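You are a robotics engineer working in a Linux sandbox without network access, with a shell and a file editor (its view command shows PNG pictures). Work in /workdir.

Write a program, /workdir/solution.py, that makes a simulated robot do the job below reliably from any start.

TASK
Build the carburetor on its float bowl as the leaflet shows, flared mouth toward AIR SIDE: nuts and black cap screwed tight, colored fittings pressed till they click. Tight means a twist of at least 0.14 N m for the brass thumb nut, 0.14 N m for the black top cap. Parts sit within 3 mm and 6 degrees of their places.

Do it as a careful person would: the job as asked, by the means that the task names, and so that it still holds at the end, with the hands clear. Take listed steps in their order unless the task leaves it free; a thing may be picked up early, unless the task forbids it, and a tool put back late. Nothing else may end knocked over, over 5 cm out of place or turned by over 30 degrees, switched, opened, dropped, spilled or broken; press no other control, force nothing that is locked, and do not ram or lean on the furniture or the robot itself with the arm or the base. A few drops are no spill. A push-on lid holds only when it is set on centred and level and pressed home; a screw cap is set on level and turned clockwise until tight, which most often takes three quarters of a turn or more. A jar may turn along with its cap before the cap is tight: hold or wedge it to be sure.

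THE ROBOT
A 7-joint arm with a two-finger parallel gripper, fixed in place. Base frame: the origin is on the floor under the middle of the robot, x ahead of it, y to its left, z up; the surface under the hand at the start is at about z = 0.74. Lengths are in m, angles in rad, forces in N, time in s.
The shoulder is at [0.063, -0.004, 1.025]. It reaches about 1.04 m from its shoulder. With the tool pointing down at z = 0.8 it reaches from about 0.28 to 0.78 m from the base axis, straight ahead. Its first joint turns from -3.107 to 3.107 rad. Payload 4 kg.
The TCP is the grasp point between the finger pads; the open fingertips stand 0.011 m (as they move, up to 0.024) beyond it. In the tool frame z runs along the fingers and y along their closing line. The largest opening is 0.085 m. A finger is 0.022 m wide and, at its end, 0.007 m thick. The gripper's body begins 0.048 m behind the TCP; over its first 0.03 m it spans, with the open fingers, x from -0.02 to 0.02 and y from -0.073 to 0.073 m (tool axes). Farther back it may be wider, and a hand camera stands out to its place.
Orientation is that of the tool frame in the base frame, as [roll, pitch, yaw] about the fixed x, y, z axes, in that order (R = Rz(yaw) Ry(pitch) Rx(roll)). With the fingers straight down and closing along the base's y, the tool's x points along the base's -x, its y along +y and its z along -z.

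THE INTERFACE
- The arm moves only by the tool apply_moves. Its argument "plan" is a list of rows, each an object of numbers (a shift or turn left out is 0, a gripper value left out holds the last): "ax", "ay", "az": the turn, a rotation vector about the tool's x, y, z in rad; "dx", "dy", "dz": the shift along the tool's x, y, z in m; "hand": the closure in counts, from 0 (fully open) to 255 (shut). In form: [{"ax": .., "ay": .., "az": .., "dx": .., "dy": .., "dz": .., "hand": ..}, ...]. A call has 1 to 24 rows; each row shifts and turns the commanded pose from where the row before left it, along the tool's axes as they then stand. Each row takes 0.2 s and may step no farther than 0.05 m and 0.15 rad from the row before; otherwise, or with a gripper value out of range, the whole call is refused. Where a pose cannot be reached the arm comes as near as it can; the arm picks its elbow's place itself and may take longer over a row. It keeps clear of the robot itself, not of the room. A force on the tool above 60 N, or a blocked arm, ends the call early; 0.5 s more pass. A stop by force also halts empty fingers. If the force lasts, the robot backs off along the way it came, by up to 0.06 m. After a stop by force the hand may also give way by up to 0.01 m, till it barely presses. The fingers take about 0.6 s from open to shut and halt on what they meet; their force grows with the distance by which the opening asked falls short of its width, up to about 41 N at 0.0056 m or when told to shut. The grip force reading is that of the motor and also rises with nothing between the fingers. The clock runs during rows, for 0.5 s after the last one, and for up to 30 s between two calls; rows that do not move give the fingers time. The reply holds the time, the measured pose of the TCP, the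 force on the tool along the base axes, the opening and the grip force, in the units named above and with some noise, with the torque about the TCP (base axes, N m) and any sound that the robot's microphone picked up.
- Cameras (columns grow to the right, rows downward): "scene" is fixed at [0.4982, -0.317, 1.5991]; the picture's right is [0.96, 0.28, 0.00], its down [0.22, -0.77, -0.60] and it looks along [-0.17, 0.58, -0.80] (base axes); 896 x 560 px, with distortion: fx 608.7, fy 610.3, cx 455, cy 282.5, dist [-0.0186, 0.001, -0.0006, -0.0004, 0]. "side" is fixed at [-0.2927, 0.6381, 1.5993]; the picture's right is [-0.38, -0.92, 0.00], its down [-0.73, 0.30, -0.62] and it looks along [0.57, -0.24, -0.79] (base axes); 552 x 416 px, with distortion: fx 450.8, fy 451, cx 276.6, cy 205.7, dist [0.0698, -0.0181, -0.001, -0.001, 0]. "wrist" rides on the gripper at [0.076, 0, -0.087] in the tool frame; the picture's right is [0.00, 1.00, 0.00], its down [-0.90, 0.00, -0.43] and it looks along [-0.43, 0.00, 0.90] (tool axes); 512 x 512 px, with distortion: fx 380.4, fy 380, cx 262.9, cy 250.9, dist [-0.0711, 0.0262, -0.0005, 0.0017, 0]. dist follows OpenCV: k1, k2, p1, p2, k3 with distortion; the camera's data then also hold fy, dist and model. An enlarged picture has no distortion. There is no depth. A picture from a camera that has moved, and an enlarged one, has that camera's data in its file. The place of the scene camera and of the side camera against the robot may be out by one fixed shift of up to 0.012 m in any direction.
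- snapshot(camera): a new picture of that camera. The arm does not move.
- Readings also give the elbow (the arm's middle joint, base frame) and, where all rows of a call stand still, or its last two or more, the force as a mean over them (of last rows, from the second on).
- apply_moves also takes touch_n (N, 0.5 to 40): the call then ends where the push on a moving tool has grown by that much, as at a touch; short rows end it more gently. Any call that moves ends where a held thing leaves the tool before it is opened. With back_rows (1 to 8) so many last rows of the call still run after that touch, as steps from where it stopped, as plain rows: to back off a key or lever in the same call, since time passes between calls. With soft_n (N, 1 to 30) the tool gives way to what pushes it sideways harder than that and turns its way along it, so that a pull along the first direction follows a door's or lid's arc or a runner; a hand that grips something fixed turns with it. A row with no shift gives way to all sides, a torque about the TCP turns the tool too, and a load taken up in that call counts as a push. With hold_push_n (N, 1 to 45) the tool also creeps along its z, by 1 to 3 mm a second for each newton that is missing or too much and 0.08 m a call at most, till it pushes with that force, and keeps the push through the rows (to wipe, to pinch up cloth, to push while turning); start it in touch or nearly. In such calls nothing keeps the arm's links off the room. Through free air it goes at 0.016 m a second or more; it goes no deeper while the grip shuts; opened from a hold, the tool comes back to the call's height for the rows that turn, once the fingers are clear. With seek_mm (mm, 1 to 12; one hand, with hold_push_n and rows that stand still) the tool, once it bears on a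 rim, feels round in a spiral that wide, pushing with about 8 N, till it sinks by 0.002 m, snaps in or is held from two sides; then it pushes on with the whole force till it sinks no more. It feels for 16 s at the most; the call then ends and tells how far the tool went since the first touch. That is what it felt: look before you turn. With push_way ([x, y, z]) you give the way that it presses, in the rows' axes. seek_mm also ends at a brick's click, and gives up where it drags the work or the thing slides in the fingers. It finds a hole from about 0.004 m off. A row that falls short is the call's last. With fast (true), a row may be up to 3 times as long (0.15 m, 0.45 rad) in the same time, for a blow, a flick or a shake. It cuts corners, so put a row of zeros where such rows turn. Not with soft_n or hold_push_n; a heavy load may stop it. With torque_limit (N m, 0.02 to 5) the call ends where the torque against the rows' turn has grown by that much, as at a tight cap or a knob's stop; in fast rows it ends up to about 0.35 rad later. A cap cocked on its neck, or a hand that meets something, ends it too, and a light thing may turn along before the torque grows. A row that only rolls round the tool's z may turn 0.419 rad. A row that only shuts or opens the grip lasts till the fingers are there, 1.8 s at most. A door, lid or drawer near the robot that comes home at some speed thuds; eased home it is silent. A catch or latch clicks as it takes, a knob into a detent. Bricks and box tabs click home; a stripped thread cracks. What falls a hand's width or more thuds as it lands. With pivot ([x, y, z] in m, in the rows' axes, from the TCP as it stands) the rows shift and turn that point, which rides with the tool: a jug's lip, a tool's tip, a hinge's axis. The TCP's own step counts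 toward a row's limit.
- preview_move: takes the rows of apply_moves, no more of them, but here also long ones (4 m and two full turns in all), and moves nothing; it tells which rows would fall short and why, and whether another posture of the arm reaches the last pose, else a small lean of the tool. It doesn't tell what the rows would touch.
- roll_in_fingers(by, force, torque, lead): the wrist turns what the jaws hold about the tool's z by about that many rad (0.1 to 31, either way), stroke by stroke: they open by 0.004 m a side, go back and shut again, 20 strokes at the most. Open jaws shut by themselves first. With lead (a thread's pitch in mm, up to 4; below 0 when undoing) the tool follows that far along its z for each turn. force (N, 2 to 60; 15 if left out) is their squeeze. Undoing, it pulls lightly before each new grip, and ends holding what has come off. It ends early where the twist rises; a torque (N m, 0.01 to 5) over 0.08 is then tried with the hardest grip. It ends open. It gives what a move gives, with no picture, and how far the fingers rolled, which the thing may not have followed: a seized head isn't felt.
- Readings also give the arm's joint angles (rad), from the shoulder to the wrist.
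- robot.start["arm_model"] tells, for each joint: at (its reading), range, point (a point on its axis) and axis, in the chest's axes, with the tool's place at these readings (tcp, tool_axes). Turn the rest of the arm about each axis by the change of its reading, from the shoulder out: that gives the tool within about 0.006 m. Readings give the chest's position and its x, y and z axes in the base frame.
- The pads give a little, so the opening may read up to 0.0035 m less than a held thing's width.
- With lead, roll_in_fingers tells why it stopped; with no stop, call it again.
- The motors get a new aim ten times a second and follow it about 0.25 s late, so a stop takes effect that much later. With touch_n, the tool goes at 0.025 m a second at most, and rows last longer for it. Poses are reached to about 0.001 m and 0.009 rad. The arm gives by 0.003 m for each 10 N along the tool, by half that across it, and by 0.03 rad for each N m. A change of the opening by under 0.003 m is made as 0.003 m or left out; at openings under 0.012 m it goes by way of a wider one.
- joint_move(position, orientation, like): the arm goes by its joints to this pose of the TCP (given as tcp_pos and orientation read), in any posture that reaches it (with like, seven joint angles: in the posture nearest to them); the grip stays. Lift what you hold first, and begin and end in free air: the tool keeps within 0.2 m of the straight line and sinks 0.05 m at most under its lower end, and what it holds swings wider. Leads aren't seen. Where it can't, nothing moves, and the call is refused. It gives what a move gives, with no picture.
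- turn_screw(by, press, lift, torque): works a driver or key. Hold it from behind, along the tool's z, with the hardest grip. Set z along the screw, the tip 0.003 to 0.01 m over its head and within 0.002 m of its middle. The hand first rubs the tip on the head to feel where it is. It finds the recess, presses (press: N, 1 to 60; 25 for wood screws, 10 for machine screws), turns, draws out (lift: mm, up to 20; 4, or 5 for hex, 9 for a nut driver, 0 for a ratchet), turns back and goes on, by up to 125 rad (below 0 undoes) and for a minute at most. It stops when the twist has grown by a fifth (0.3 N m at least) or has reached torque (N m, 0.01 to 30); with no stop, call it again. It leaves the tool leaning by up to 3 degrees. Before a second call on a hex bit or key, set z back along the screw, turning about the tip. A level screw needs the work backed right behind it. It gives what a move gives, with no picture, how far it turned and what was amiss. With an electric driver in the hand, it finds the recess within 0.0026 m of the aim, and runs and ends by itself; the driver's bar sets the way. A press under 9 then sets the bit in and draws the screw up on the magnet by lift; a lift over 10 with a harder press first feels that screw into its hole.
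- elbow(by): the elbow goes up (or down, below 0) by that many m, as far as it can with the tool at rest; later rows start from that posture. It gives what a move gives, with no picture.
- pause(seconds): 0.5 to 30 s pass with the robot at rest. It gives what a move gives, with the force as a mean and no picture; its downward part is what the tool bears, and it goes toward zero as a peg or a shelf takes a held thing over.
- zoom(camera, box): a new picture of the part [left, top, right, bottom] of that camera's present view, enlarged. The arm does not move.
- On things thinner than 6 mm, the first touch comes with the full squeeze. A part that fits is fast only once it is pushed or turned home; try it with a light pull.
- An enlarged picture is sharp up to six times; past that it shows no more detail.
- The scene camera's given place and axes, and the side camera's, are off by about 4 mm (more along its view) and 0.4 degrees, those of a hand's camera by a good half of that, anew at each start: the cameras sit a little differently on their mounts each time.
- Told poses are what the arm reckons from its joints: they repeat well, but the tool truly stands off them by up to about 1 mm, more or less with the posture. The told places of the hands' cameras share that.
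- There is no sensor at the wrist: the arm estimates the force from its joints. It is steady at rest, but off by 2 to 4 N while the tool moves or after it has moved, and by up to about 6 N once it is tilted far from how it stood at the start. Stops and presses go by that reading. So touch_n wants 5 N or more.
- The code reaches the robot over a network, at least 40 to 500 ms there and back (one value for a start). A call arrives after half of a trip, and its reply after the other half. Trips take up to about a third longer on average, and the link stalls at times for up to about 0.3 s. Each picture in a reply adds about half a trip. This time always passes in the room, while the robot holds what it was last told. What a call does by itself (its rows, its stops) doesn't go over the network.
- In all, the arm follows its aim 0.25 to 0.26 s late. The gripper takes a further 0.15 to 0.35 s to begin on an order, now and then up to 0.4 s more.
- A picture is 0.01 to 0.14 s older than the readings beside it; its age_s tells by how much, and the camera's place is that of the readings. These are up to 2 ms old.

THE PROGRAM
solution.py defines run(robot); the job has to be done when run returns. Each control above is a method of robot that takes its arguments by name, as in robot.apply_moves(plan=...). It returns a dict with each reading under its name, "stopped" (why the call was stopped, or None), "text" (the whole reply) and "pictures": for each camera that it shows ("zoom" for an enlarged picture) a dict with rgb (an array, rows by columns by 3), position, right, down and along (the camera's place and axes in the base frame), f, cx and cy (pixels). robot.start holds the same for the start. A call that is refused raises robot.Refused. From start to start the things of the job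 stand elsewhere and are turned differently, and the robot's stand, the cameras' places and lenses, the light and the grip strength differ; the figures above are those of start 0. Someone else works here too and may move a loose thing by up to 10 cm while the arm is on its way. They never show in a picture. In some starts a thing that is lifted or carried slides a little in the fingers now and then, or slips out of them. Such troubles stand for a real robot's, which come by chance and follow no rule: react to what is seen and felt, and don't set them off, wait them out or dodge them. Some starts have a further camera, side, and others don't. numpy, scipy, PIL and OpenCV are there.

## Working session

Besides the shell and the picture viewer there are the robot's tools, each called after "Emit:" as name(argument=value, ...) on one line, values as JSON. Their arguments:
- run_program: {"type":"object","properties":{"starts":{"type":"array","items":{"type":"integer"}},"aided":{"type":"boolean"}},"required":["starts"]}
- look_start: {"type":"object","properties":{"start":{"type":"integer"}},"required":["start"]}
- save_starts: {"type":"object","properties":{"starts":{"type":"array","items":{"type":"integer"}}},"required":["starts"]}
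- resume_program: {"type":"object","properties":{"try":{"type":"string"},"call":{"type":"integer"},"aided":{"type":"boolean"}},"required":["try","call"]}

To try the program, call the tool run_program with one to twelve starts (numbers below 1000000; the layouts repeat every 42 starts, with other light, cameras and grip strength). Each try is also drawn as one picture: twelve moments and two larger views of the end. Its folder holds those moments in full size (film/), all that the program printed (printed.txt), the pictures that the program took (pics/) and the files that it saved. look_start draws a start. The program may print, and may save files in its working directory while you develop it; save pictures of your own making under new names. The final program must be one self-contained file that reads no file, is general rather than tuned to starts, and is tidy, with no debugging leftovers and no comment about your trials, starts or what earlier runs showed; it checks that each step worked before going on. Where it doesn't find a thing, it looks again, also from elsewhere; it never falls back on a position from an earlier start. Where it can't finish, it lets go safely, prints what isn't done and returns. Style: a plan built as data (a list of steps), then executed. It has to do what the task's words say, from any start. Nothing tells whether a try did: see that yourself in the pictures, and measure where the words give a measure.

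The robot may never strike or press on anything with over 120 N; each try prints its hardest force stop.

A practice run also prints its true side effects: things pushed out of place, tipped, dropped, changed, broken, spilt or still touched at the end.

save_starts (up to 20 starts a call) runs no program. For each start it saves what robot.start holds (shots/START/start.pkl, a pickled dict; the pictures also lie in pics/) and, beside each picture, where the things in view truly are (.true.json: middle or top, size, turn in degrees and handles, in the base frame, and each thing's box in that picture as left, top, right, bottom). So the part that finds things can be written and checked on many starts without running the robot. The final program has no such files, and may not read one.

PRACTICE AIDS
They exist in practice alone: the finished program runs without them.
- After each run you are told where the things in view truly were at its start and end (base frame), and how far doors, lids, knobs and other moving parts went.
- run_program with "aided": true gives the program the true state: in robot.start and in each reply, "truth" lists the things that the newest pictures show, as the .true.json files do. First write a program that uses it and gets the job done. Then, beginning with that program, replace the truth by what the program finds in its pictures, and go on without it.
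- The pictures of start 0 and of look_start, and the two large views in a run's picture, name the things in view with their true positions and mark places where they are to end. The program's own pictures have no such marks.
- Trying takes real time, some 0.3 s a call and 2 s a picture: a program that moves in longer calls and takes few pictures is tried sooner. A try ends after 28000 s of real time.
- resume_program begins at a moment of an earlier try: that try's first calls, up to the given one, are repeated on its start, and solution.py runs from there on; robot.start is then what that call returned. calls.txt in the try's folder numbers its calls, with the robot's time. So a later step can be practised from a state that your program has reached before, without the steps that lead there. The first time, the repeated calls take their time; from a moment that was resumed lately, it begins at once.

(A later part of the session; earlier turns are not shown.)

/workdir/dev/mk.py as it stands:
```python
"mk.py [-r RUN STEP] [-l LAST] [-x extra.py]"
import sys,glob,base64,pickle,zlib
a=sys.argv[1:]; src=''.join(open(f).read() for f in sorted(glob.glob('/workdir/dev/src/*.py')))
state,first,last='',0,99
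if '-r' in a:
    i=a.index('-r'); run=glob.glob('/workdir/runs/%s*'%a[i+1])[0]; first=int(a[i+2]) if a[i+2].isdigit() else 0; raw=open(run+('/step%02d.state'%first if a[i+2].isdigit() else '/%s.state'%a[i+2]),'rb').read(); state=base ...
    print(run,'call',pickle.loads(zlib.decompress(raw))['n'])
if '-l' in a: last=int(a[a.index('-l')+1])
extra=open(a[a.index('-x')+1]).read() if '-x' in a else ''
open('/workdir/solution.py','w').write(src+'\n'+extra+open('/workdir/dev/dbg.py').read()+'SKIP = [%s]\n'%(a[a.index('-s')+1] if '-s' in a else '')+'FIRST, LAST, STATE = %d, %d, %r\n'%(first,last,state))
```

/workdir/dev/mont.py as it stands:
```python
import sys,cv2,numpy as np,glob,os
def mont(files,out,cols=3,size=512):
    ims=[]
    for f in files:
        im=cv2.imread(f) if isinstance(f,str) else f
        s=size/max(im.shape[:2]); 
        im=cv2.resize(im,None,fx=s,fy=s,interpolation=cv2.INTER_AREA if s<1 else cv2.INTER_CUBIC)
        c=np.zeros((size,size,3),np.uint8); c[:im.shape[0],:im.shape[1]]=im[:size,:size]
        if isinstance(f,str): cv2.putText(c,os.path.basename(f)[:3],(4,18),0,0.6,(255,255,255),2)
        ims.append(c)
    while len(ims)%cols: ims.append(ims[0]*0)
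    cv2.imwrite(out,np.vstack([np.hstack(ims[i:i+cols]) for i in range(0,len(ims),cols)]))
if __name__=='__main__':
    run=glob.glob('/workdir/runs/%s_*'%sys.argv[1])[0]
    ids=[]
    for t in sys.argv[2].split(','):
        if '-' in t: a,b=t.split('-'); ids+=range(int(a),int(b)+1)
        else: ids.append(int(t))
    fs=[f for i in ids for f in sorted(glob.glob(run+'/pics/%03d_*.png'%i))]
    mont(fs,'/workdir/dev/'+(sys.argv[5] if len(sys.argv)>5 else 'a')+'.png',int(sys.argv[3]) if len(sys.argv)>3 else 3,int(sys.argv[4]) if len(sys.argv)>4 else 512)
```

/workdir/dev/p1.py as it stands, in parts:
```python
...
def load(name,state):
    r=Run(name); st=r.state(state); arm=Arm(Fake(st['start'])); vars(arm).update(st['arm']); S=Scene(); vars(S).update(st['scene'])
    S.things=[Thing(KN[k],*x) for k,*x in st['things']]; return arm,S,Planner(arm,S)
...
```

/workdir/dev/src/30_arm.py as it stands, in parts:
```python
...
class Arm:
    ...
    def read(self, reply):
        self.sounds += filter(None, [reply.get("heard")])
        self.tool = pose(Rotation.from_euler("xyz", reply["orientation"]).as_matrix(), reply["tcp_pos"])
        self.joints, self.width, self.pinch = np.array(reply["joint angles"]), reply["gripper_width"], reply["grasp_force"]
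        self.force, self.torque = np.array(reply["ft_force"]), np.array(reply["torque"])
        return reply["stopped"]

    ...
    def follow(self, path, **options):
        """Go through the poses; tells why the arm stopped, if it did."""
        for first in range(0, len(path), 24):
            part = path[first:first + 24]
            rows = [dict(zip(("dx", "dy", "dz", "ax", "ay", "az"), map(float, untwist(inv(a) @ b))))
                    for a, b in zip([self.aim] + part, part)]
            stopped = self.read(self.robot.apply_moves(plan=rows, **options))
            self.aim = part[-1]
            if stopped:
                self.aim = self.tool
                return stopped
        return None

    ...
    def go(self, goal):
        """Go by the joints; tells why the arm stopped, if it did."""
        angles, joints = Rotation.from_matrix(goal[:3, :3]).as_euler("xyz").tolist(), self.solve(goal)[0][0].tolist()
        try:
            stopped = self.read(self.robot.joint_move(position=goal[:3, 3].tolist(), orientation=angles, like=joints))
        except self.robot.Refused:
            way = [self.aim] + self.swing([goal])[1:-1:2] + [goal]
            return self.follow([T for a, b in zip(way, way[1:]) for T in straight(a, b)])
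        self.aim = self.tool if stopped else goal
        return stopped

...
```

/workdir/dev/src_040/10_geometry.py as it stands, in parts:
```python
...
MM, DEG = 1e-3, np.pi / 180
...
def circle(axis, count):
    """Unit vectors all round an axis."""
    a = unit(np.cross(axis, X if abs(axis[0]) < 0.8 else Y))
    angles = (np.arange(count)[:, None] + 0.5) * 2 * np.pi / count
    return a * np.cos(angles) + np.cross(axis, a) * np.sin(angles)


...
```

View /workdir/dev/a.png

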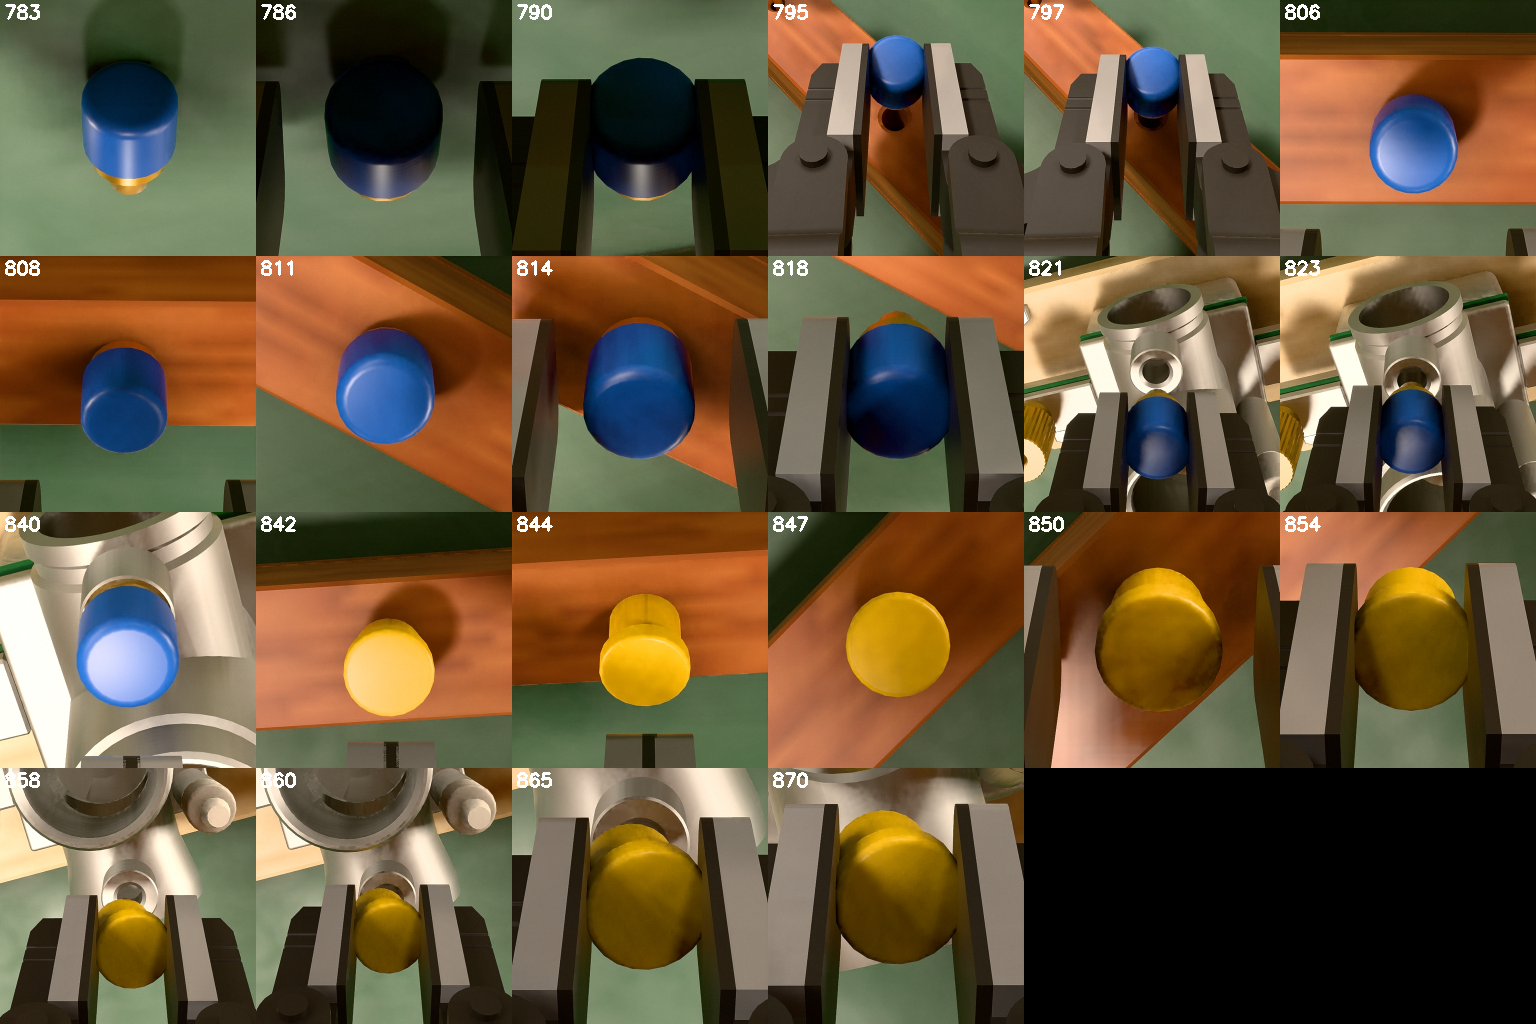

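```bash
cd /workdir; python3 - <<'EOF'
import sys,glob; sys.path.insert(0,'dev')
from mont import mont
fs=sorted([f for f in glob.glob('runs/043_start36/pics/*zoom.png') if 857<int(f.split('/')[-1].split('_')[0])<922],key=lambda f:int(f.split('/')[-1].split('_')[0]))
mont(fs[:18],'dev/a.png',6,256); print(len(fs))
EOF
python3 dev/mk.py -l 8 >/dev/null; sed -n '835,872p' runs/043_start36/calls.txt | tr '\n' ';' | sed 's/apply_moves/a/g; s/joint_move/j/g'
```

```text
17
835 1678.7 s a;836 1679.6 s a;837 1682.2 s a;838 1682.4 s zoom;839 1682.9 s zoom;840 1685.3 s j;841 1685.5 s zoom;842 1695.0 s j;843 1695.2 s zoom;844 1700.3 s j;845 1700.6 s zoom;846 1703.3 s a;847 1704.7 s j;848 1704.9 s zoom;849 1714.3 s j;850 1714.5 s zoom;851 1716.9 s a;852 1719.1 s j;853 1719.3 s zoom;854 1728.1 s j;855 1728.3 s zoom;856 1731.6 s j;857 1733.0 s j;858 1733.2 s zoom;859 1742.6 s j;860 1742.8 s zoom;861 1746.3 s j;862 1746.5 s zoom;863 1756.5 s j;864 1756.7 s zoom;865 1763.7 s j;866 1763.9 s snapshot;867 1766.4 s j;868 1766.6 s snapshot;869 1769.6 s j;870 1769.8 s snapshot;871 1771.9 s j;872 1772.1 s snapshot;
```

View /workdir/dev/a.png

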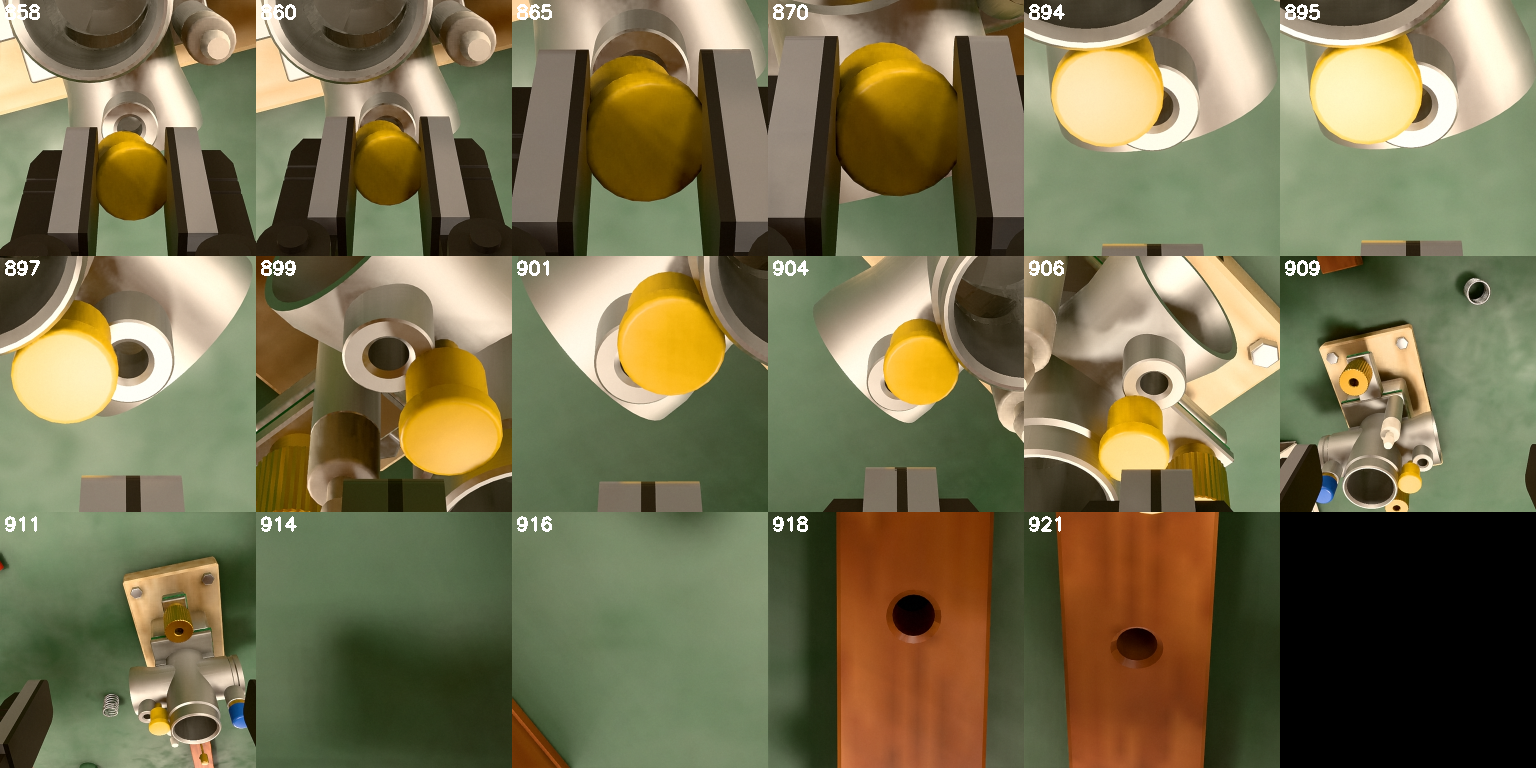

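Emit:
run_program(starts=[36,37,40], aided=true)

```text
start 36: the program ran to its end; ended at 1578 s after 808 calls; force stops 0; side effects: none; picture: runs/044_start36/film.png
truly, at the start (base frame, m): black float middle [0.278, 0.37, 0.752], turned -112.0 degrees; black float middle [0.442, 0.288, 0.752], turned -143.0 degrees; green bowl gasket middle [0.212, 0.467, 0.755], turned -45.0 degrees; carburetor body middle [0.409, 0.469, 0.779], turned 81.0 degrees; throttle slide middle [0.621, 0.014, 0.769], turned 174.0 degrees; brass jet needle middle [0.694, 0.227, 0.778], turned -45.0 degrees; slide spring middle [0.568, 0.197, 0.752], turned -61.0 degrees; brass thumb nut middle [0.098, 0.469, 0.751], turned -92.0 degrees; brass thumb nut middle [0.169, 0.591, 0.751], turned -3.0 degrees; black top cap middle [0.362, 0.253, 0.758], turned -140.0 degrees; red cable boot middle [0.372, 0.317, 0.748], turned 138.0 degrees; blue choke plunger middle [0.703, 0.276, 0.748], turned 6.0 degrees; yellow vent cap middle [0.778, 0.141, 0.773], turned -45.0 degrees; white fuel inlet middle [0.82, 0.099, 0.779], turned -45.0 degrees
truly, at the end (base frame, m): black float middle [0.588, 0.331, 0.776], turned -45.0 degrees; black float middle [0.565, 0.355, 0.776], turned 135.0 degrees; green bowl gasket middle [0.577, 0.343, 0.793], turned 135.0 degrees; carburetor body middle [0.574, 0.342, 0.834], turned -45.0 degrees; throttle slide middle [0.621, 0.014, 0.769], turned 174.0 degrees; brass jet needle middle [0.694, 0.227, 0.778], turned -45.0 degrees; slide spring middle [0.568, 0.197, 0.752], turned -61.0 degrees; brass thumb nut middle [0.622, 0.298, 0.815], turned -83.0 degrees; brass thumb nut middle [0.531, 0.388, 0.815], turned -97.0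 degrees; black top cap middle [0.362, 0.253, 0.758], turned -140.0 degrees; red cable boot middle [0.372, 0.317, 0.748], turned 138.0 degrees; blue choke plunger middle [0.601, 0.369, 0.859], turned -53.0 degrees; yellow vent cap middle [0.549, 0.316, 0.859], turned -15.0 degrees; white fuel inlet middle [0.582, 0.309, 0.848], turned 31.0 degrees; carburetor leaflet middle [0.586, 0.666, 0.873], turned -52.0 degrees; tip-up leaflet middle [0.902, 0.33, 0.873], turned 135.0 degrees
Done: first float on its pin
Done: second float on its pin
Done: gasket over the studs
Done: body over the studs
Done: first thumb nut
Done: second thumb nut
Done: white inlet in the side boss
Done: blue choke in the rear boss
Done: yellow vent in the front boss

start 37: the program ran to its end; ended at 365 s after 114 calls; force stops 0; side effects: none; picture: runs/044_start37/film.png
truly, at the start (base frame, m): black float middle [0.24, 0.754, 0.752], turned -139.0 degrees; black float middle [0.37, 0.685, 0.752], turned -15.0 degrees; green bowl gasket middle [0.141, 0.537, 0.755], turned -45.0 degrees; carburetor body middle [0.394, 0.528, 0.779], turned -84.0 degrees; throttle slide middle [0.859, 0.103, 0.769], turned 20.0 degrees; brass jet needle middle [0.623, 0.298, 0.778], turned -45.0 degrees; slide spring middle [0.562, 0.231, 0.752], turned 142.0 degrees; brass thumb nut middle [0.049, 0.541, 0.751], turned 53.0 degrees; brass thumb nut middle [0.224, 0.35, 0.751], turned 178.0 degrees; black top cap middle [0.64, 0.194, 0.758], turned 47.0 degrees; red cable boot middle [0.74, 0.072, 0.748], turned 15.0 degrees; blue choke plunger middle [0.478, 0.262, 0.748], turned -100.0 degrees; yellow vent cap middle [0.707, 0.212, 0.773], turned -45.0 degrees; white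 fuel inlet middle [0.75, 0.17, 0.779], turned -45.0 degrees
truly, at the end (base frame, m): black float middle [0.24, 0.754, 0.752], turned -139.0 degrees; black float middle [0.37, 0.685, 0.752], turned -15.0 degrees; green bowl gasket middle [0.141, 0.537, 0.755], turned -45.0 degrees; carburetor body middle [0.394, 0.528, 0.779], turned -84.0 degrees; throttle slide middle [0.859, 0.103, 0.769], turned 20.0 degrees; brass jet needle middle [0.623, 0.298, 0.778], turned -45.0 degrees; slide spring middle [0.562, 0.231, 0.752], turned 142.0 degrees; brass thumb nut middle [0.049, 0.541, 0.751], turned 53.0 degrees; brass thumb nut middle [0.224, 0.35, 0.751], turned 178.0 degrees; black top cap middle [0.64, 0.194, 0.758], turned 47.0 degrees; red cable boot middle [0.74, 0.072, 0.748], turned 15.0 degrees; blue choke plunger middle [0.478, 0.262, 0.748], turned -100.0 degrees; yellow vent cap middle [0.707, 0.212, 0.773], turned -45.0 degrees; white fuel inlet middle [0.75, 0.17, 0.779], turned -45.0 degrees
first float on its pin: there is no room to take the float
first float on its pin: there is no room to take the float
Stopped: there is no room to take the float. Not done: first float on its pin; second float on its pin; gasket over the studs; body over the studs; first thumb nut; second thumb nut; white inlet in the side boss; blue choke in the rear boss; yellow vent in the front boss; slide in the tower; needle in the slide; spring in the slide; black cap on the tower; red boot on the cap.

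start 40: the program ran to its end; ended at 1579 s after 901 calls; force stops 0; side effects: none; picture: runs/044_start40/film.png
truly, at the start (base frame, m): black float middle [0.32, 0.443, 0.752], turned -162.0 degrees; black float middle [0.468, 0.293, 0.752], turned -58.0 degrees; green bowl gasket middle [0.141, 0.608, 0.755], turned -45.0 degrees; carburetor body middle [0.326, 0.632, 0.779], turned -16.0 degrees; throttle slide middle [0.546, 0.339, 0.769], turned -101.0 degrees; brass jet needle middle [0.623, 0.368, 0.778], turned -45.0 degrees; slide spring middle [0.426, 0.438, 0.752], turned 20.0 degrees; brass thumb nut middle [0.159, 0.728, 0.751], turned -155.0 degrees; brass thumb nut middle [0.199, 0.845, 0.751], turned 26.0 degrees; black top cap middle [0.691, 0.182, 0.758], turned -19.0 degrees; red cable boot middle [0.363, 0.303, 0.748], turned -143.0 degrees; blue choke plunger middle [0.369, 0.37, 0.748], turned -148.0 degrees; yellow vent cap middle [0.707, 0.283, 0.773], turned -45.0 degrees; white fuel inlet middle [0.749, 0.241, 0.779], turned -45.0 degrees
truly, at the end (base frame, m): black float middle [0.517, 0.473, 0.776], turned 136.0 degrees; black float middle [0.493, 0.496, 0.776], turned -45.0 degrees; green bowl gasket middle [0.506, 0.484, 0.793], turned -45.0 degrees; carburetor body middle [0.504, 0.483, 0.834], turned -45.0 degrees; throttle slide middle [0.546, 0.339, 0.769], turned -101.0 degrees; brass jet needle middle [0.623, 0.368, 0.778], turned -45.0 degrees; slide spring middle [0.426, 0.438, 0.752], turned 20.0 degrees; brass thumb nut middle [0.46, 0.53, 0.815], turned 98.0 degrees; brass thumb nut middle [0.551, 0.439, 0.815], turned 115.0 degrees; black top cap middle [0.691, 0.182, 0.758],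 turned -19.0 degrees; red cable boot middle [0.363, 0.303, 0.748], turned -143.0 degrees; blue choke plunger middle [0.531, 0.51, 0.859], turned -121.0 degrees; yellow vent cap middle [0.478, 0.458, 0.859], turned -15.0 degrees; white fuel inlet middle [0.511, 0.451, 0.848], turned 29.0 degrees; carburetor leaflet middle [0.52, 0.813, 0.873], turned -52.0 degrees; tip-up leaflet middle [0.832, 0.471, 0.873], turned 135.0 degrees
Done: first float on its pin
Done: second float on its pin
Done: gasket over the studs
Done: body over the studs
Done: first thumb nut
Done: second thumb nut
Done: white inlet in the side boss
blue choke in the rear boss: the blue choke plunger does not go into its place
Done: blue choke in the rear boss
Done: yellow vent in the front boss
```

```bash
cd /workdir; grep -v "^  [0-9]" runs/044_start37/log.txt | cut -c1-230; echo; awk '/^== 7/{p=1} /^== 8/{p=0} p' runs/044_start40/log.txt | grep "^#" | cut -c1-130 | awk '/^# over/{printf "%s ", $3; next} {print}' | head -90
```

```text
# shades [-0.031018257, -0.8134134]
error [-3.5  0.3 -0.8 -1.5 -0.6 -3.1] table 0.7392 clutter 47219
thing float bowl 0.79 [ 0.  0. 37.] up 1.0 -0
thing leaflet stand 0.82 [-308.3  340.4  134. ] up 1.0 -180
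thing leaflet stand 0.61 [239.5 213.1 134. ] up 1.0 180
thing rack 0.79 [253.9  -0.5  14.8] up 1.0 -0
thing carburetor body 0.84 [-160.    2.   39.] up 1.0 -39
thing float 0.67 [247.5 -68.7  11.9] up 0.0 -39
thing float 0.42 [-105.4 -165.3   11.8] up 1.0 175
thing yellow vent cap 0.88 [284.2  -0.   33.6] up 1.0 45
thing thumb nut 0.63 [  273.6 -1106.7    10.8] up -0.0 -40
thing thumb nut 0.59 [ 710.5 -957.1   14.9] up -1.0 -135
thing black top cap 0.35 [249.7 -61.   18. ] up 1.0 45
thing red cable boot 0.84 [406.4 -76.6   8. ] up 0.0 -37
thing blue choke plunger 0.80 [  87.1 -127.1    8.2] up -0.0 44
thing white fuel inlet 0.81 [344.3  -0.3  38.9] up 1.0 45
thing jet needle 0.69 [164.8   1.7  37.8] up 1.0 45
thing slide spring 0.73 [167.5 -89.8  11.6] up 1.0 45
thing throttle slide 0.85 [469.5  29.9  29.1] up 1.0 45
== 0 first float on its pin call 35 cpu 65 wall 143
# examine float [(0.15, 0.22, 0.0), (0.19, 0.24, 1.0), (0.19, 0.26, -0.0), (0.16, 0.25, -0.0)]
# examine float [(0.11, 0.18, 0.0), (0.23, 0.29, 1.0), (0.15, 0.2, -0.0), (0.12, 0.19, -0.0)]
# examine float [(0.12, 0.16, 1.0), (0.24, 0.3, 1.0), (0.13, 0.18, -0.0), (0.14, 0.23, 0.0)]
# examine float [(0.77, 0.83, 1.0), (0.77, 0.84, 1.0), (0.56, 0.66, -0.0), (0.22, 0.31, -0.0)]
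# trouble there is no room to take the float
# examine float [(0.8, 0.81, 1.0), (0.8, 0.81, 1.0), (0.5, 0.55, 0.0), (0.19, 0.28, 0.0)]
# trouble there is no room to take the float
# examine float [(0.78, 0.79, 1.0), (0.87, 0.89, 1.0), (0.63, 0.69, 0.0), (0.18, 0.25, 0.0)]
cpu 135 calls 114 wall 370 {'apply_moves': array([ 5., 28.,  0.]), 'joint_move': array([ 59., 155.,   0.]), 'snapshot': array([29., 21., 29.]), 'zoom': array([21., 14., 21.])}

# examine blue choke plunger [(0.82, 0.94, -0.0), (0.82, 0.94, -0.0), (0.15, 0.36, -1.0), (0.06, 0.45, -0.0), (0.06, 0.46, -0.0)]
# grasp (16, -60, 17.0, 0, 0) 0
# confirm 0.89 [ 0.2 -0.2 -0. ]
# confirm 0.86 [-0.1 -0.2 -0. ]
# off [ 0.4  0.1 -0.3]
# hold 0.83 [-0.3 -0.1 -0.3  0.   0.3  0.1]
#   err [ 1.4 -2.4 -0.5] tilt 92/92 !!
# hold 0.93 [-0.6 -0.2  0.1 -0.   0.2 -0. ]
#   err [-0.6  0.3  0.1] tilt 0/1 
# onto [0.  0.1 0. ]
# hold 0.95 [-0.5 -0.2  0.1  0.   0.3  0. ]
#   err [-1.2  0.4  0.3] tilt 0/1 
# onto [-0.4 -0.5 -0. ]
8.89 7.97 # hold 0.85 [-0.5 -0.2  0.1  0.   0.4  0.1]
#   err [-0.9  0.1  0.5] tilt 0/1 
8.14 8.03 # hold 0.84 [-0.6 -0.3  0.1  0.   0.5  0. ]
#   err [-0.8  0.5  0.6] tilt 2/2 
10.69 10.49 # hold 0.90 [-0.5 -0.2  0.1  0.   0.5  0. ]
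#   err [-1.2  1.1 -0.1] tilt 1/1 
7.91 7.56 # hold 0.86 [-0.5 -0.3  0.1 -0.   0.4 -0.1]
#   err [-1.  -0.   0.1] tilt 0/1 
10.18 9.87 # hold 0.90 [-0.5 -0.3  0.1 -0.   0.5 -0. ]
#   err [-1.1  0.2  0.7] tilt 2/2 
10.54 10.50 # hold 0.86 [-0.5 -0.3  0.1  0.   0.4  0. ]
#   err [-0.7 -0.2  0.1] tilt 0/1 
10.45 10.40 # hold 0.88 [-0.5 -0.2  0.1  0.   0.3  0. ]
#   err [-0.3  0.7 -0.4] tilt 0/1 
10.47 10.46 # hold 0.87 [-0.5 -0.3  0.1 -0.   0.3 -0. ]
#   err [-0.1 -0.1  0.2] tilt 0/1 
10.39 10.34 # hold 0.87 [-0.5 -0.4  0.1 -0.   0.3 -0.1]
#   err [-0.7  0.5  0.5] tilt 0/1 
9.38 7.32 # hold 0.79 [-0.3 -0.4 -0.2  0.   1.5  0. ]
#   err [-1.4  0.8  0.8] tilt 1/5 
8.97 8.44 # hold 0.78 [-0.3 -0.3 -0.2  0.   1.7  0. ]
#   err [-2.   0.8  0.9] tilt 2/6 
11.01 10.99 # hold 0.80 [-0.3 -0.3 -0.2  0.   1.6  0. ]
#   err [-1.5  0.3  1.1] tilt 0/4 
11.22 10.82 # hold 0.78 [-0.2 -0.3 -0.2 -0.   1.5 -0. ]
#   err [-1.1  1.3  0.7] tilt 0/4 
10.81 10.86 # hold 0.79 [-0.  -0.4 -0.1  0.   1.   0. ]
#   err [-1.3  0.2  0.8] tilt 1/4 
11.00 10.93 # trouble the blue choke plunger does not go into its place
# hold 0.76 [-0.2 -0.2  0.2  0.   0.7  0. ]
#   err [-3.   2.6 -1.2] tilt 92/88 !!
# hold 0.70 [-0.1 -0.3  0.2  0.   0.5  0. ]
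#   err [-2.7  2.5 -0.9] tilt 92/88 !!
0.69 # examine blue choke plunger [(0.86, 0.98, -0.0), (0.86, 0.98, -0.0), (0.17, 0.46, -1.0), (0.08, 0.49, -0.0), (0.08, 0.51, -0.0)]
# grasp (16, -45, 12.5, -2.5, 0) 0
# confirm 0.81 [-0.2  0.2 -0. ]
# confirm 0.68 [ 0.  -0.1  0.1]
# off [ 0.9  0.2 -0.4]
# hold 0.61 [-0.2 -0.4 -0.3  0.  -0.2  0. ]
#   err [-2.5  1.3 -1.3] tilt 92/92 !!
# hold 0.90 [-0.3 -0.2  0.  -0.   1.2 -0. ]
#   err [-0.1  0.5 -0.6] tilt 1/1 
# onto [0.1 0.1 0. ]
# hold 0.92 [-0.3 -0.3  0.   0.   1.3  0. ]
#   err [-0.2  0.4 -0.8] tilt 0/1 
# onto [0. 0. 0.]
7.88 4.31 # examine blue choke plunger [(0.79, 0.89, 1.0), (0.81, 0.91, 1.0)]
# grasp (16, 0, 14.0, 0, 0) 0
# confirm 0.92 [ 0.   0.1 -0. ]
# confirm 0.82 [ 0.1  0.3 -0. ]
# off [ 0.9  0.  -0.8]
# hold 0.76 [ 0.1 -0.3 -0.1 -0.  -0.3 -0. ]
#   err [-0.2  0.4  0.4] tilt 1/0 
# hold 0.82 [ 0.2 -0.3 -0.2  0.1 -0.5  0. ]
#   err [-0.1  1.   0.2] tilt 0/1 
# onto [-0.1 -0.2  0.1]
# hold 0.84 [ 0.2 -0.3 -0.2  0.  -0.6  0. ]
#   err [ 0.   0.2 -0.5] tilt 0/1 
# onto [ 0.1  0.1 -0. ]
2.34 # pressed [0.6 0.1 2. ] [0.9 0.1 1.3] []
# pressed [0.4 0.2 1.9] [ 1.3 -0.6  5.5] []
# pressed [0.3 0.2 1.8] [ 1.  -1.2  8.8] []
# pressed [0.2 0.1 1.8] [ 0.8 -0.7 11.6] []
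# pressed [-0.  -0.6  0.6] [-0.5 -1.6 15.6] ['snap']
# check 0.97 [ 0.2 -0.4  1.2  1.   0.7 -0. ]
# truth blue choke plunger [ 0.6 36.4] z [106, 132] tilt 0
```

```bash
cd /workdir; head -30 dev/p3.py; cat dev/rl.py | head -60; cat dev/slips.py
```

```text
from t2 import *
def pinches(P,thing):
    arm,S=P.arm,P.scene; sp=Space(S,thing); out=[]; corners=thing.corners
    for heading,lean,roll in product(np.arange(0,360,15)*DEG,np.arange(-45,46,15)*DEG,(0,-10*DEG,10*DEG)):
        R=pointing(heading,lean)@spin(X,roll); span=corners@R[:,1]; width=round(np.ptp(span),3)
        point=thing.middle+(span.min()+np.ptp(span)/2-thing.middle@R[:,1])*R[:,1]
        hand=hand_shape(width+SPARE)
        for past in (4,2,0):
            T=pose(R,point+(past*MM-fingertip(width))*R[:,2])
            if min(lowest(hand,T),lowest(hand_shape(width-6*MM),T))>S.table+.8*MM: break
        else: continue
        way=[backed(T,b*HOVER) for b in (0,.25,.6,1)]+P.way_out(thing,T)
        if not arm.reaches(way).all(): continue
        out.append((min(sp.gap(Q,hand,.012) for Q in way)/MM,heading/DEG,lean/DEG,roll/DEG,width/MM,past))
    return sorted(out,reverse=True)
for s,kind in ((2,BOOT),(7,BOOT),(12,BOOT),(26,BOOT),(26,CHOKE),(27,SPRING)):
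    arm,S,ang,d=world(s); P=Planner(arm,S); th=S.the(kind); B=inv(S.the(BOWL).pose)
    print(s,kind.name,put(B,th.middle),heading_of((B@th.pose)[:3,2])/DEG,norm(th.middle[:2]))
    for when in ('start','due'):
        if when=='due':
            for step in PLAN:
                if step.kind is kind: break
                t=next(t for t in S.things if t.kind is step.kind and t.loose); t.pose=P.seat(step).poses[0]; t.loose=False
        step=next(x for x in PLAN if x.kind is kind); pose0=th.pose
        o=pinches(P,th); print('  ',when,'normal',P.next_move(th,step,True) is not None,sum(x[0]>2.5 for x in o),np.round(o[:3],1).tolist()); th.pose=pose0
"load a run: views by Tap number"
import glob,pickle,json,zlib,numpy as np,cv2,os,re
exec(''.join(open(f).read() for f in sorted(glob.glob('/workdir/dev/src/*.py'))))
np.set_printoptions(precision=2,suppress=True,linewidth=200)
KN = {k.name: k for k in list(globals().values()) if isinstance(k, Kind)}
class Run:
    def __init__(s,name):
        s.dir=sorted(glob.glob('/workdir/runs/%s*'%name))[0]; s.fits=pickle.load(open(s.dir+'/fits.pkl','rb'))
        s.js={f:json.load(open(f)) for f in glob.glob(s.dir+'/pics/*.json') if 'true' not in f and ('zoom' in f or 'wrist' in f)}
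        s.poses={n:P for f in s.fits for n,P in f[5]}
        calls=[l.split() for l in open(s.dir+'/calls.txt') if l[0].isdigit()]
        txt=open(s.dir+'/log.txt').read(); logged={int(x) for x in re.findall(r'^  (\d+) ',txt,re.M)}; last=int(re.findall(r'calls (\d+)',txt)[-1])
        s.shots=[n for n in range(min(logged),last+1) if n not in logged]
        s.files=sorted(glob.glob(s.dir+'/pics/*.png'),key=lambda f:int(os.path.basename(f).split('_')[0]))
        s.files=[f for f in s.files if not os.path.basename(f).startswith('000')]; s.files=s.files[-len(s.shots):]
    def file(s,n): return s.files[s.shots.index(n)-len(s.shots)]
    def view(s,n):
        f=s.file(n); j=json.load(open(f[:-3]+'json')); j['rgb']=cv2.imread(f)[:,:,::-1].copy(); v=View(j)
        if n in s.poses: v.pose=s.poses[n]
        return v
    def state(s,name): return pickle.loads(zlib.decompress(open(s.dir+'/'+name+'.state','rb').read()))
def overlay(v,shape,T,col=(0,255,255)):
    im=v.rgb[:,:,::-1].copy(); sp,_=shape.edges(put(inv(T),v.pose[:3,3]))
    for p in v.pixels(put(T,sp)): cv2.circle(im,tuple(np.round(p*16).astype(int).tolist()),24,col,-1,cv2.LINE_AA,4)
    return im
import re,glob,sys,numpy as np
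for d in sorted(glob.glob('/workdir/runs/%s*'%sys.argv[1]),key=lambda d:int(d.split('start')[1])):
    L=open(d+'/log.txt').read().split('\n'); step=None; n=0; said=0
    for i,l in enumerate(L):
        if l.startswith('=='): step=' '.join(l.split()[1:4]); said=0
        m=re.match(r'  (\d+) ',l)
        if m: n=int(m[1])
        if l.startswith('# grasp'): said=0; first=None
        if l.startswith('# hold'):
            v=[float(x) for x in re.findall(r'-?\d+\.?\d*',l)]; e=L[i+1] if 'err' in L[i+1] else ''
            ev=[float(x) for x in re.findall(r'-?\d+\.?\d*',e)]
            first=first or v[0]
            bad=v[0]<.6 or v[0]<.75*first or np.linalg.norm(v[1:4])>2 or np.linalg.norm(v[4:])>3.5 or ev and (np.linalg.norm(np.array(ev[:3])+(0,0,1.2))>3 or abs(ev[3]-ev[4])>3)
            if bad and said<2: said+=1; print(d.split('start')[1],step,n+1,'%.2f'%first,l[7:],e[4:])
```

```bash
cd /workdir; for d in runs/02[6-9]* runs/03[0-2]* runs/04[014]*; do [ -f $d/log.txt ] && awk -v d=$d '/^==/{s=$3" "$4} /^# grasp/{g=$0; k=0} /^  [0-9]/{k++} /held thing left/{print d, s, g, "calls since", k, $2,$3,$4,$5}' $d/log.txt; done | cut -c6-150; echo; cat runs/03[0-2]*/log.txt runs/04[014]*/log.txt | awk '/^==/{s=$4} /^# grasp/{if (s=="thumb") print $3,$4,$5,$6}' | sort | uniq -c | sort -rn | head -20; python3 dev/slips.py 040 | cut -c1-150
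```

```text
026_start10 second thumb # grasp (22, 0, 16.0, 0, 0) calls since 10 joint {} z=142.2 F=[-1.
026_start4 second thumb # grasp (22, 0, 16.0, 0, 0) calls since 7 apply {'n': 6} z=139.5
031_start28 first thumb # grasp (22, -60, 11.5, 4, 0) 0 calls since 11 apply {'n': 5} z=21.9
040_start45 second thumb # grasp (22, 0, 16.0, 0, 0) 0 calls since 197 apply {'n': 3} z=114.2
040_start45 second thumb # grasp (22, 0, 16.0, 0, 0) 0 calls since 206 apply {'n': 3} z=116.8
040_start46 first thumb # grasp (22, 0, 16.0, 0, 0) 0 calls since 172 apply {'n': 2} z=114.4
040_start51 second thumb # grasp (22, 0, 16.0, 0, 0) 0 calls since 196 apply {'n': 3} z=113.9
040_start57 first thumb # grasp (22, 0, 16.0, 0, 0) 0 calls since 190 apply {'n': 8} z=114.2
040_start57 first thumb # grasp (22, 0, 16.0, 0, 0) 0 calls since 200 apply {'n': 3} z=118.5
040_start57 second thumb # grasp (22, -90, 11.5, 4, 0) 0 calls since 7 apply {'n': 6} z=45.5
040_start57 second thumb # grasp (22, 0, 16.0, 0, 0) 0 calls since 164 apply {'n': 2} z=118.5
040_start65 first thumb # grasp (22, 0, 16.0, 0, 0) 0 calls since 145 apply {'n': 3} z=118.2
040_start65 first thumb # grasp (22, 0, 16.0, 0, 0) 0 calls since 154 apply {'n': 3} z=113.9
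040_start65 second thumb # grasp (22, 0, 16.0, 0, 0) 0 calls since 192 apply {'n': 3} z=114.1
041_start45 second thumb # grasp (22, 0, 16.0, 0, 0) 0 calls since 196 apply {'n': 3} z=118.5
041_start46 first thumb # grasp (22, 0, 16.0, 0, 0) 0 calls since 319 apply {'n': 2} z=114.3
041_start46 first thumb # grasp (22, 0, 16.0, 0, 0) 0 calls since 322 apply {'n': 3} z=117.7
041_start46 second thumb # grasp (22, 0, 16.0, 0, 0) 0 calls since 252 apply {'n': 2} z=117.7
041_start53 first thumb # grasp (22, -60, 11.5, 2.5, 0) 0 calls since 7 apply {'n': 6} z=70.1
044_start40 first thumb # grasp (22, 0, 16.0, 0, 0) 0 calls since 185 apply {'n': 3} z=119.0
044_start40 first thumb # grasp (22, 0, 16.0, 0, 0) 0 calls since 194 apply {'n': 3} z=118.7

    104 (22, 0, 16.0, 0,
     85 (22, -60, 11.5, 2.5,
     16 (22, -90, 11.5, 4,
     16 (22, -60, 11.5, -1.2,
     11 (22, -60, 11.5, 4,
      7 (22, 90, 11.5, 6,
      5 (22, 90, 11.5, 4,
      5 (22, -90, 11.5, 6,
      3 (22, -60, 10.0, 0,
      3 (22, -60, 10.0, -1.2,
      2 (22, -45, 8.5, 0,
      1 (22, 30, 16.0, 0,
      1 (22, 105, 11.5, 6,
      1 () 0.01  
45 1 second float 119 0.82 1.00 [-0.1 -0.4  2.9  0.1  1.1 -0.3] err [-0.5  1.1 -0. ] tilt 1/1 
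46 6 white inlet 799 0.89 0.89 [ 0.3  1.2  0.6  0.7 -0.4  0. ] err [ 0.6 -0.6 -0.8] tilt 0/4 
46 6 white inlet 804 0.89 0.90 [ 0.2  1.1  0.7  0.6 -0.2  0. ] err [ 1.  -0.2 -1.3] tilt 0/4 
46 13 red boot 1138 1.00 0.99 [ 0.   0.6 -0.   0.  -0.1 -0.2] err [ 2.  -2.8 -1.1] tilt 90/90 !!
46 13 red boot 1140 1.00 0.99 [ 0.   0.6 -0.   0.  -0.1 -0.2] err [ 2.6 -2.4 -0.8] tilt 90/90 !!
46 13 red boot 1158 0.87 0.87 [ 0.6  0.4  0.5 -0.2 -0.7 -0.3] err [ 2.5 -2.1 -0.6] tilt 91/90 !!
49 7 blue choke 658 0.98 0.98 [ 0.5  0.2  0.1 -0.  -0.8 -0. ] err [ 2.6 -1.7 -0.3] tilt 93/92 !!
52 5 second thumb 519 1.00 1.00 [ 2.  -0.1 -0.5  0.  -2.   0.1] err [-1.1  0.6  0.5] tilt 2/3 
52 5 second thumb 521 1.00 0.97 [ 2.  -0.1 -0.5  0.  -2.   0. ] err [-1.3  0.6 -0.3] tilt 0/0 
53 0 first float 54 0.91 0.65 [-0.2 -0.2  0.7  0.2  0.5 -0.2] err [-0.9 -0.7 -1.2] tilt 0/1 
53 0 first float 56 0.91 0.57 [-0.3 -0.2  0.7  0.1  0.7 -0.2] err [-0.9  0.  -1. ] tilt 0/1 
53 4 first thumb 163 0.96 0.96 [-0.3 -0.  -0.4  0.   0.   0.1] err [-2.2 -2.2 -0.8] tilt 90/90 !!
53 7 blue choke 711 0.56 0.56 [ 0.3 -0.1  0.  -0.  -0.4 -0. ] err [-2.4  1.8 -0.9] tilt 92/92 !!
54 0 first float 53 0.91 0.99 [-0.3  0.3  3.   0.   1.4  0.1] err [ 0.  -0.2  0.2] tilt 2/0 
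54 9 slide in 760 0.83 0.83 [-0.1  0.4 -2.   0.6 -0.3  0. ] err [1.1 0.3 1.6] tilt 1/1 
54 9 slide in 764 0.83 0.85 [ 0.   0.1  0.   0.2 -0.   0. ] err [ 0.5 -0.2  2.3] tilt 0/1 
57 7 blue choke 731 0.79 0.69 [-0.4  0.1 -1.9  0.   0.2 -0.1] err [-2.4 -3.4  1.1] tilt 92/92 !!
57 7 blue choke 733 0.79 0.71 [-0.4  0.1 -1.8  0.   0.2 -0. ] err [-2.4 -3.2  1. ] tilt 92/92 !!
57 7 blue choke 751 0.62 0.62 [-2.4  0.1  0.3 -0.   5.4 -0. ] err [ 0.1 -2.1  0.3] tilt 86/92 
57 7 blue choke 757 0.62 0.86 [ 0.8  0.  -0.2  0.1 -0.9  0. ] err [-0.2 -0.4  0.2] tilt 1/6 
57 8 yellow vent 825 0.89 0.70 [-0.1 -0.1 -1.   0.3  0.1  0. ] err [ 1.1 -0.3  0.3] tilt 0/6 
57 8 yellow vent 827 0.89 0.79 [-0.1 -0.3 -1.   0.2  0.   0. ] err [ 0.7 -0.5 -0.5] tilt 0/6 
59 7 blue choke 592 0.76 0.76 [-0.1 -0.   0.  -0.   0.1 -0. ] err [-0.3  2.7  0.2] tilt 92/92 !!
59 7 blue choke 616 0.57 0.57 [ 0.7  0.   0.3  0.1 -0.7  0.1] err [ 1.4  1.9 -0.9] tilt 92/92 !!
59 13 red boot 869 0.98 0.98 [ 0.  -0.  -0.2  0.  -0.2  0. ] err [ 1.5  2.7 -1. ] tilt 90/90 !!
64 7 blue choke 822 0.73 0.73 [ 0.2  0.2  0.3 -0.   0.1 -0. ] err [-1.5 -2.7 -0.2] tilt 92/92 !!
64 7 blue choke 828 0.73 0.98 [ 0.3  0.5 -0.2  0.   0.5  0. ] err [ 1.  -0.7  1.9] tilt 0/0 
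65 3 body over 137 0.83 0.76 [-0.4 -0.1  6.6 -0.1  0.5  2.1] err [ 1.3  0.9 -2.7] tilt 0/1 !!
65 5 second thumb 388 0.97 0.77 [ 0.3  0.2  3.5  0.1  0.4 -0. ] err [-0.7  0.8  2.1] tilt 0/1 
65 5 second thumb 390 0.97 0.96 [-0.5  0.1  3.1  0.  -1.6 -0. ] err [ 1.   0.6 -1.3] tilt 2/1 
65 10 needle in 758 0.99 0.99 [ 3.   0.4  0.8  0.1 -8.   0. ] err [-0.  -0.2 -1.5] tilt 9/2 
65 10 needle in 762 0.99 0.98 [-0.2  0.1  0.1  0.1  0.2  0. ] err [-2.3 -2.  -1.9] tilt 0/7 !!
```

```bash
cd /workdir; cat > dev/tb.py <<'EOF'
import sys; sys.path.insert(0,'dev')
from rl import *
import matplotlib
EOF
python3 - <<'EOF'
import sys; sys.path.insert(0,'dev')
from rl import *
from mont import mont
st=pickle.loads(zlib.decompress(open('runs/044_start37/step00.state','rb').read()))
top=st['scene']['top']; im=np.zeros((560,560,3),np.uint8)
px=lambda p:(int(280-p[1]*230),int(280-p[0]*230))
for p in top: cv2.circle(im,px(p),2,(0,160,0),-1)
for p in st['scene']['clutter'][::5]: cv2.circle(im,px(p),0,(0,0,255),-1)
cv2.circle(im,px((0,0)),6,(255,255,255),-1); print(st['own']['heading']/DEG)
mont([im,'runs/044_start37/pics/000_scene.png','runs/044_start37/pics/000_side.png'],'dev/a.png',3,520)
EOF
```

```text
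-21.714183237248598
```

View /workdir/dev/a.png

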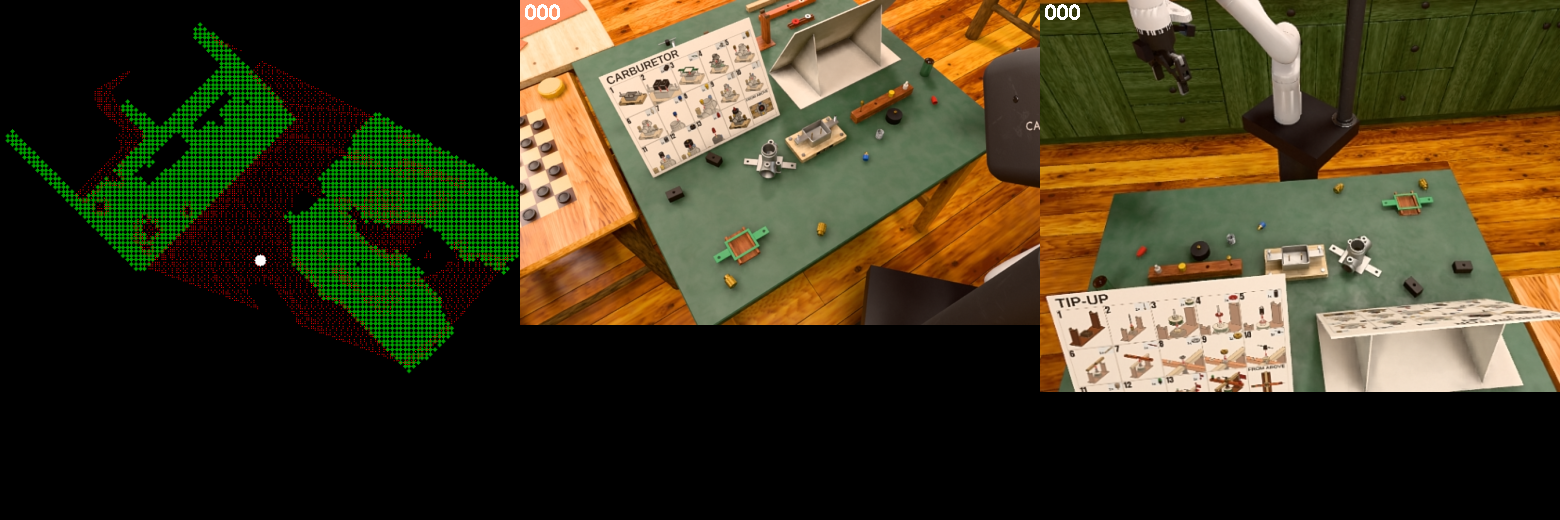

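```bash
cd /workdir; ls shots | sort -n | tr '\n' ' '; python3 - <<'EOF'
import pickle,glob,numpy as np
for f in sorted(glob.glob('shots/*/start.pkl'),key=lambda f:int(f.split('/')[1]))[:30]:
    s=pickle.load(open(f,'rb')); print(f.split('/')[1],np.round(s['tcp_pos'],2).tolist(),[ (k,np.round(p['position'],1).tolist()) for k,p in s['pictures'].items() if k!='wrist'])
EOF
```

```text
0 1 2 3 4 5 6 7 8 9 10 11 12 13 14 15 16 17 18 19 20 21 22 23 24 25 26 27 28 29 0 [0.34, 0.28, 1.09] [('scene', [0.5, -0.3, 1.6]), ('side', [-0.3, 0.6, 1.6])]
1 [0.34, 0.26, 1.08] [('scene', [0.6, -0.3, 1.6]), ('side', [-0.2, 0.3, 1.6])]
2 [0.48, -0.03, 1.08] [('scene', [-0.3, 0.3, 1.7]), ('side', [0.3, 1.0, 1.7])]
3 [0.48, 0.03, 1.05] [('scene', [0.9, -0.3, 1.4]), ('side', [-0.2, 0.5, 1.7])]
4 [0.32, 0.34, 1.04] [('scene', [0.8, -0.4, 1.4]), ('side', [-0.5, 0.5, 1.4])]
5 [0.21, -0.31, 1.11] [('scene', [-0.3, 0.7, 1.7]), ('side', [0.1, -0.8, 1.5])]
6 [0.44, 0.12, 1.04] [('scene', [-0.2, 0.5, 1.6]), ('side', [-0.7, 0.7, 2.1])]
7 [0.22, 0.3, 1.11] [('scene', [0.7, -0.5, 1.9]), ('side', [-0.7, 0.7, 1.6])]
8 [0.36, 0.28, 1.09] [('scene', [0.5, -0.3, 1.5]), ('side', [-0.5, 0.4, 1.5])]
9 [0.46, 0.03, 1.09] [('scene', [-0.4, 0.6, 1.6]), ('side', [1.0, 0.1, 1.6])]
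10 [0.29, 0.36, 1.1] [('scene', [0.5, -0.3, 1.6]), ('side', [-0.2, 0.3, 1.6])]
11 [0.43, 0.06, 1.09] [('scene', [-0.4, 0.6, 1.6]), ('side', [0.5, -0.7, 1.6])]
12 [0.47, 0.01, 1.04] [('scene', [0.8, -0.6, 1.4]), ('side', [-0.4, 0.6, 1.9])]
13 [0.49, -0.21, 1.03] [('scene', [-0.4, 0.4, 1.5]), ('side', [0.9, -0.7, 1.7])]
14 [0.25, 0.39, 1.07] [('scene', [0.4, -0.3, 1.5]), ('side', [-0.7, 0.6, 1.6])]
15 [0.46, -0.03, 1.09] [('scene', [-0.3, 1.0, 1.9]), ('side', [1.1, -0.3, 1.9])]
16 [0.26, 0.37, 1.1] [('scene', [0.5, -0.3, 1.7]), ('side', [-0.3, 0.4, 1.5])]
17 [0.44, -0.14, 1.1] [('scene', [-0.0, -0.7, 1.5]), ('side', [0.3, 0.7, 1.4])]
18 [0.52, 0.15, 1.1] [('scene', [-0.2, 0.7, 1.6]), ('side', [-0.7, 1.0, 2.1])]
19 [0.43, -0.17, 1.11] [('scene', [0.1, -0.9, 1.4]), ('side', [0.2, 0.6, 1.4])]
20 [0.33, 0.32, 1.04] [('scene', [0.6, -0.3, 1.6]), ('side', [0.8, -0.8, 2.2])]
21 [0.35, -0.28, 1.03] [('scene', [-0.2, 0.7, 1.8]), ('side', [-0.2, -0.5, 1.6])]
22 [0.35, 0.35, 1.07] [('scene', [0.7, -0.4, 1.5]), ('side', [-0.3, 0.4, 1.5])]
23 [0.12, 0.36, 1.09] [('scene', [0.6, -0.3, 1.5]), ('side', [-0.5, 0.8, 1.7])]
24 [0.24, -0.29, 1.11] [('scene', [-0.0, 0.5, 1.6]), ('side', [0.1, -0.7, 1.4])]
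25 [0.54, 0.01, 1.01] [('scene', [-0.3, 0.4, 1.4]), ('side', [-0.9, 0.5, 1.8])]
26 [0.46, -0.05, 1.06] [('scene', [1.0, -0.6, 1.6]), ('side', [-0.3, 0.8, 1.4])]
27 [0.42, 0.18, 1.11] [('scene', [-0.2, 0.4, 1.6]), ('side', [0.7, -0.5, 1.8])]
28 [0.46, -0.01, 1.11] [('scene', [-0.2, 0.4, 1.7]), ('side', [0.2, 1.0, 2.0])]
29 [0.31, 0.34, 1.06] [('scene', [0.0, -0.6, 1.5]), ('side', [-0.1, -0.7, 2.3])]
```

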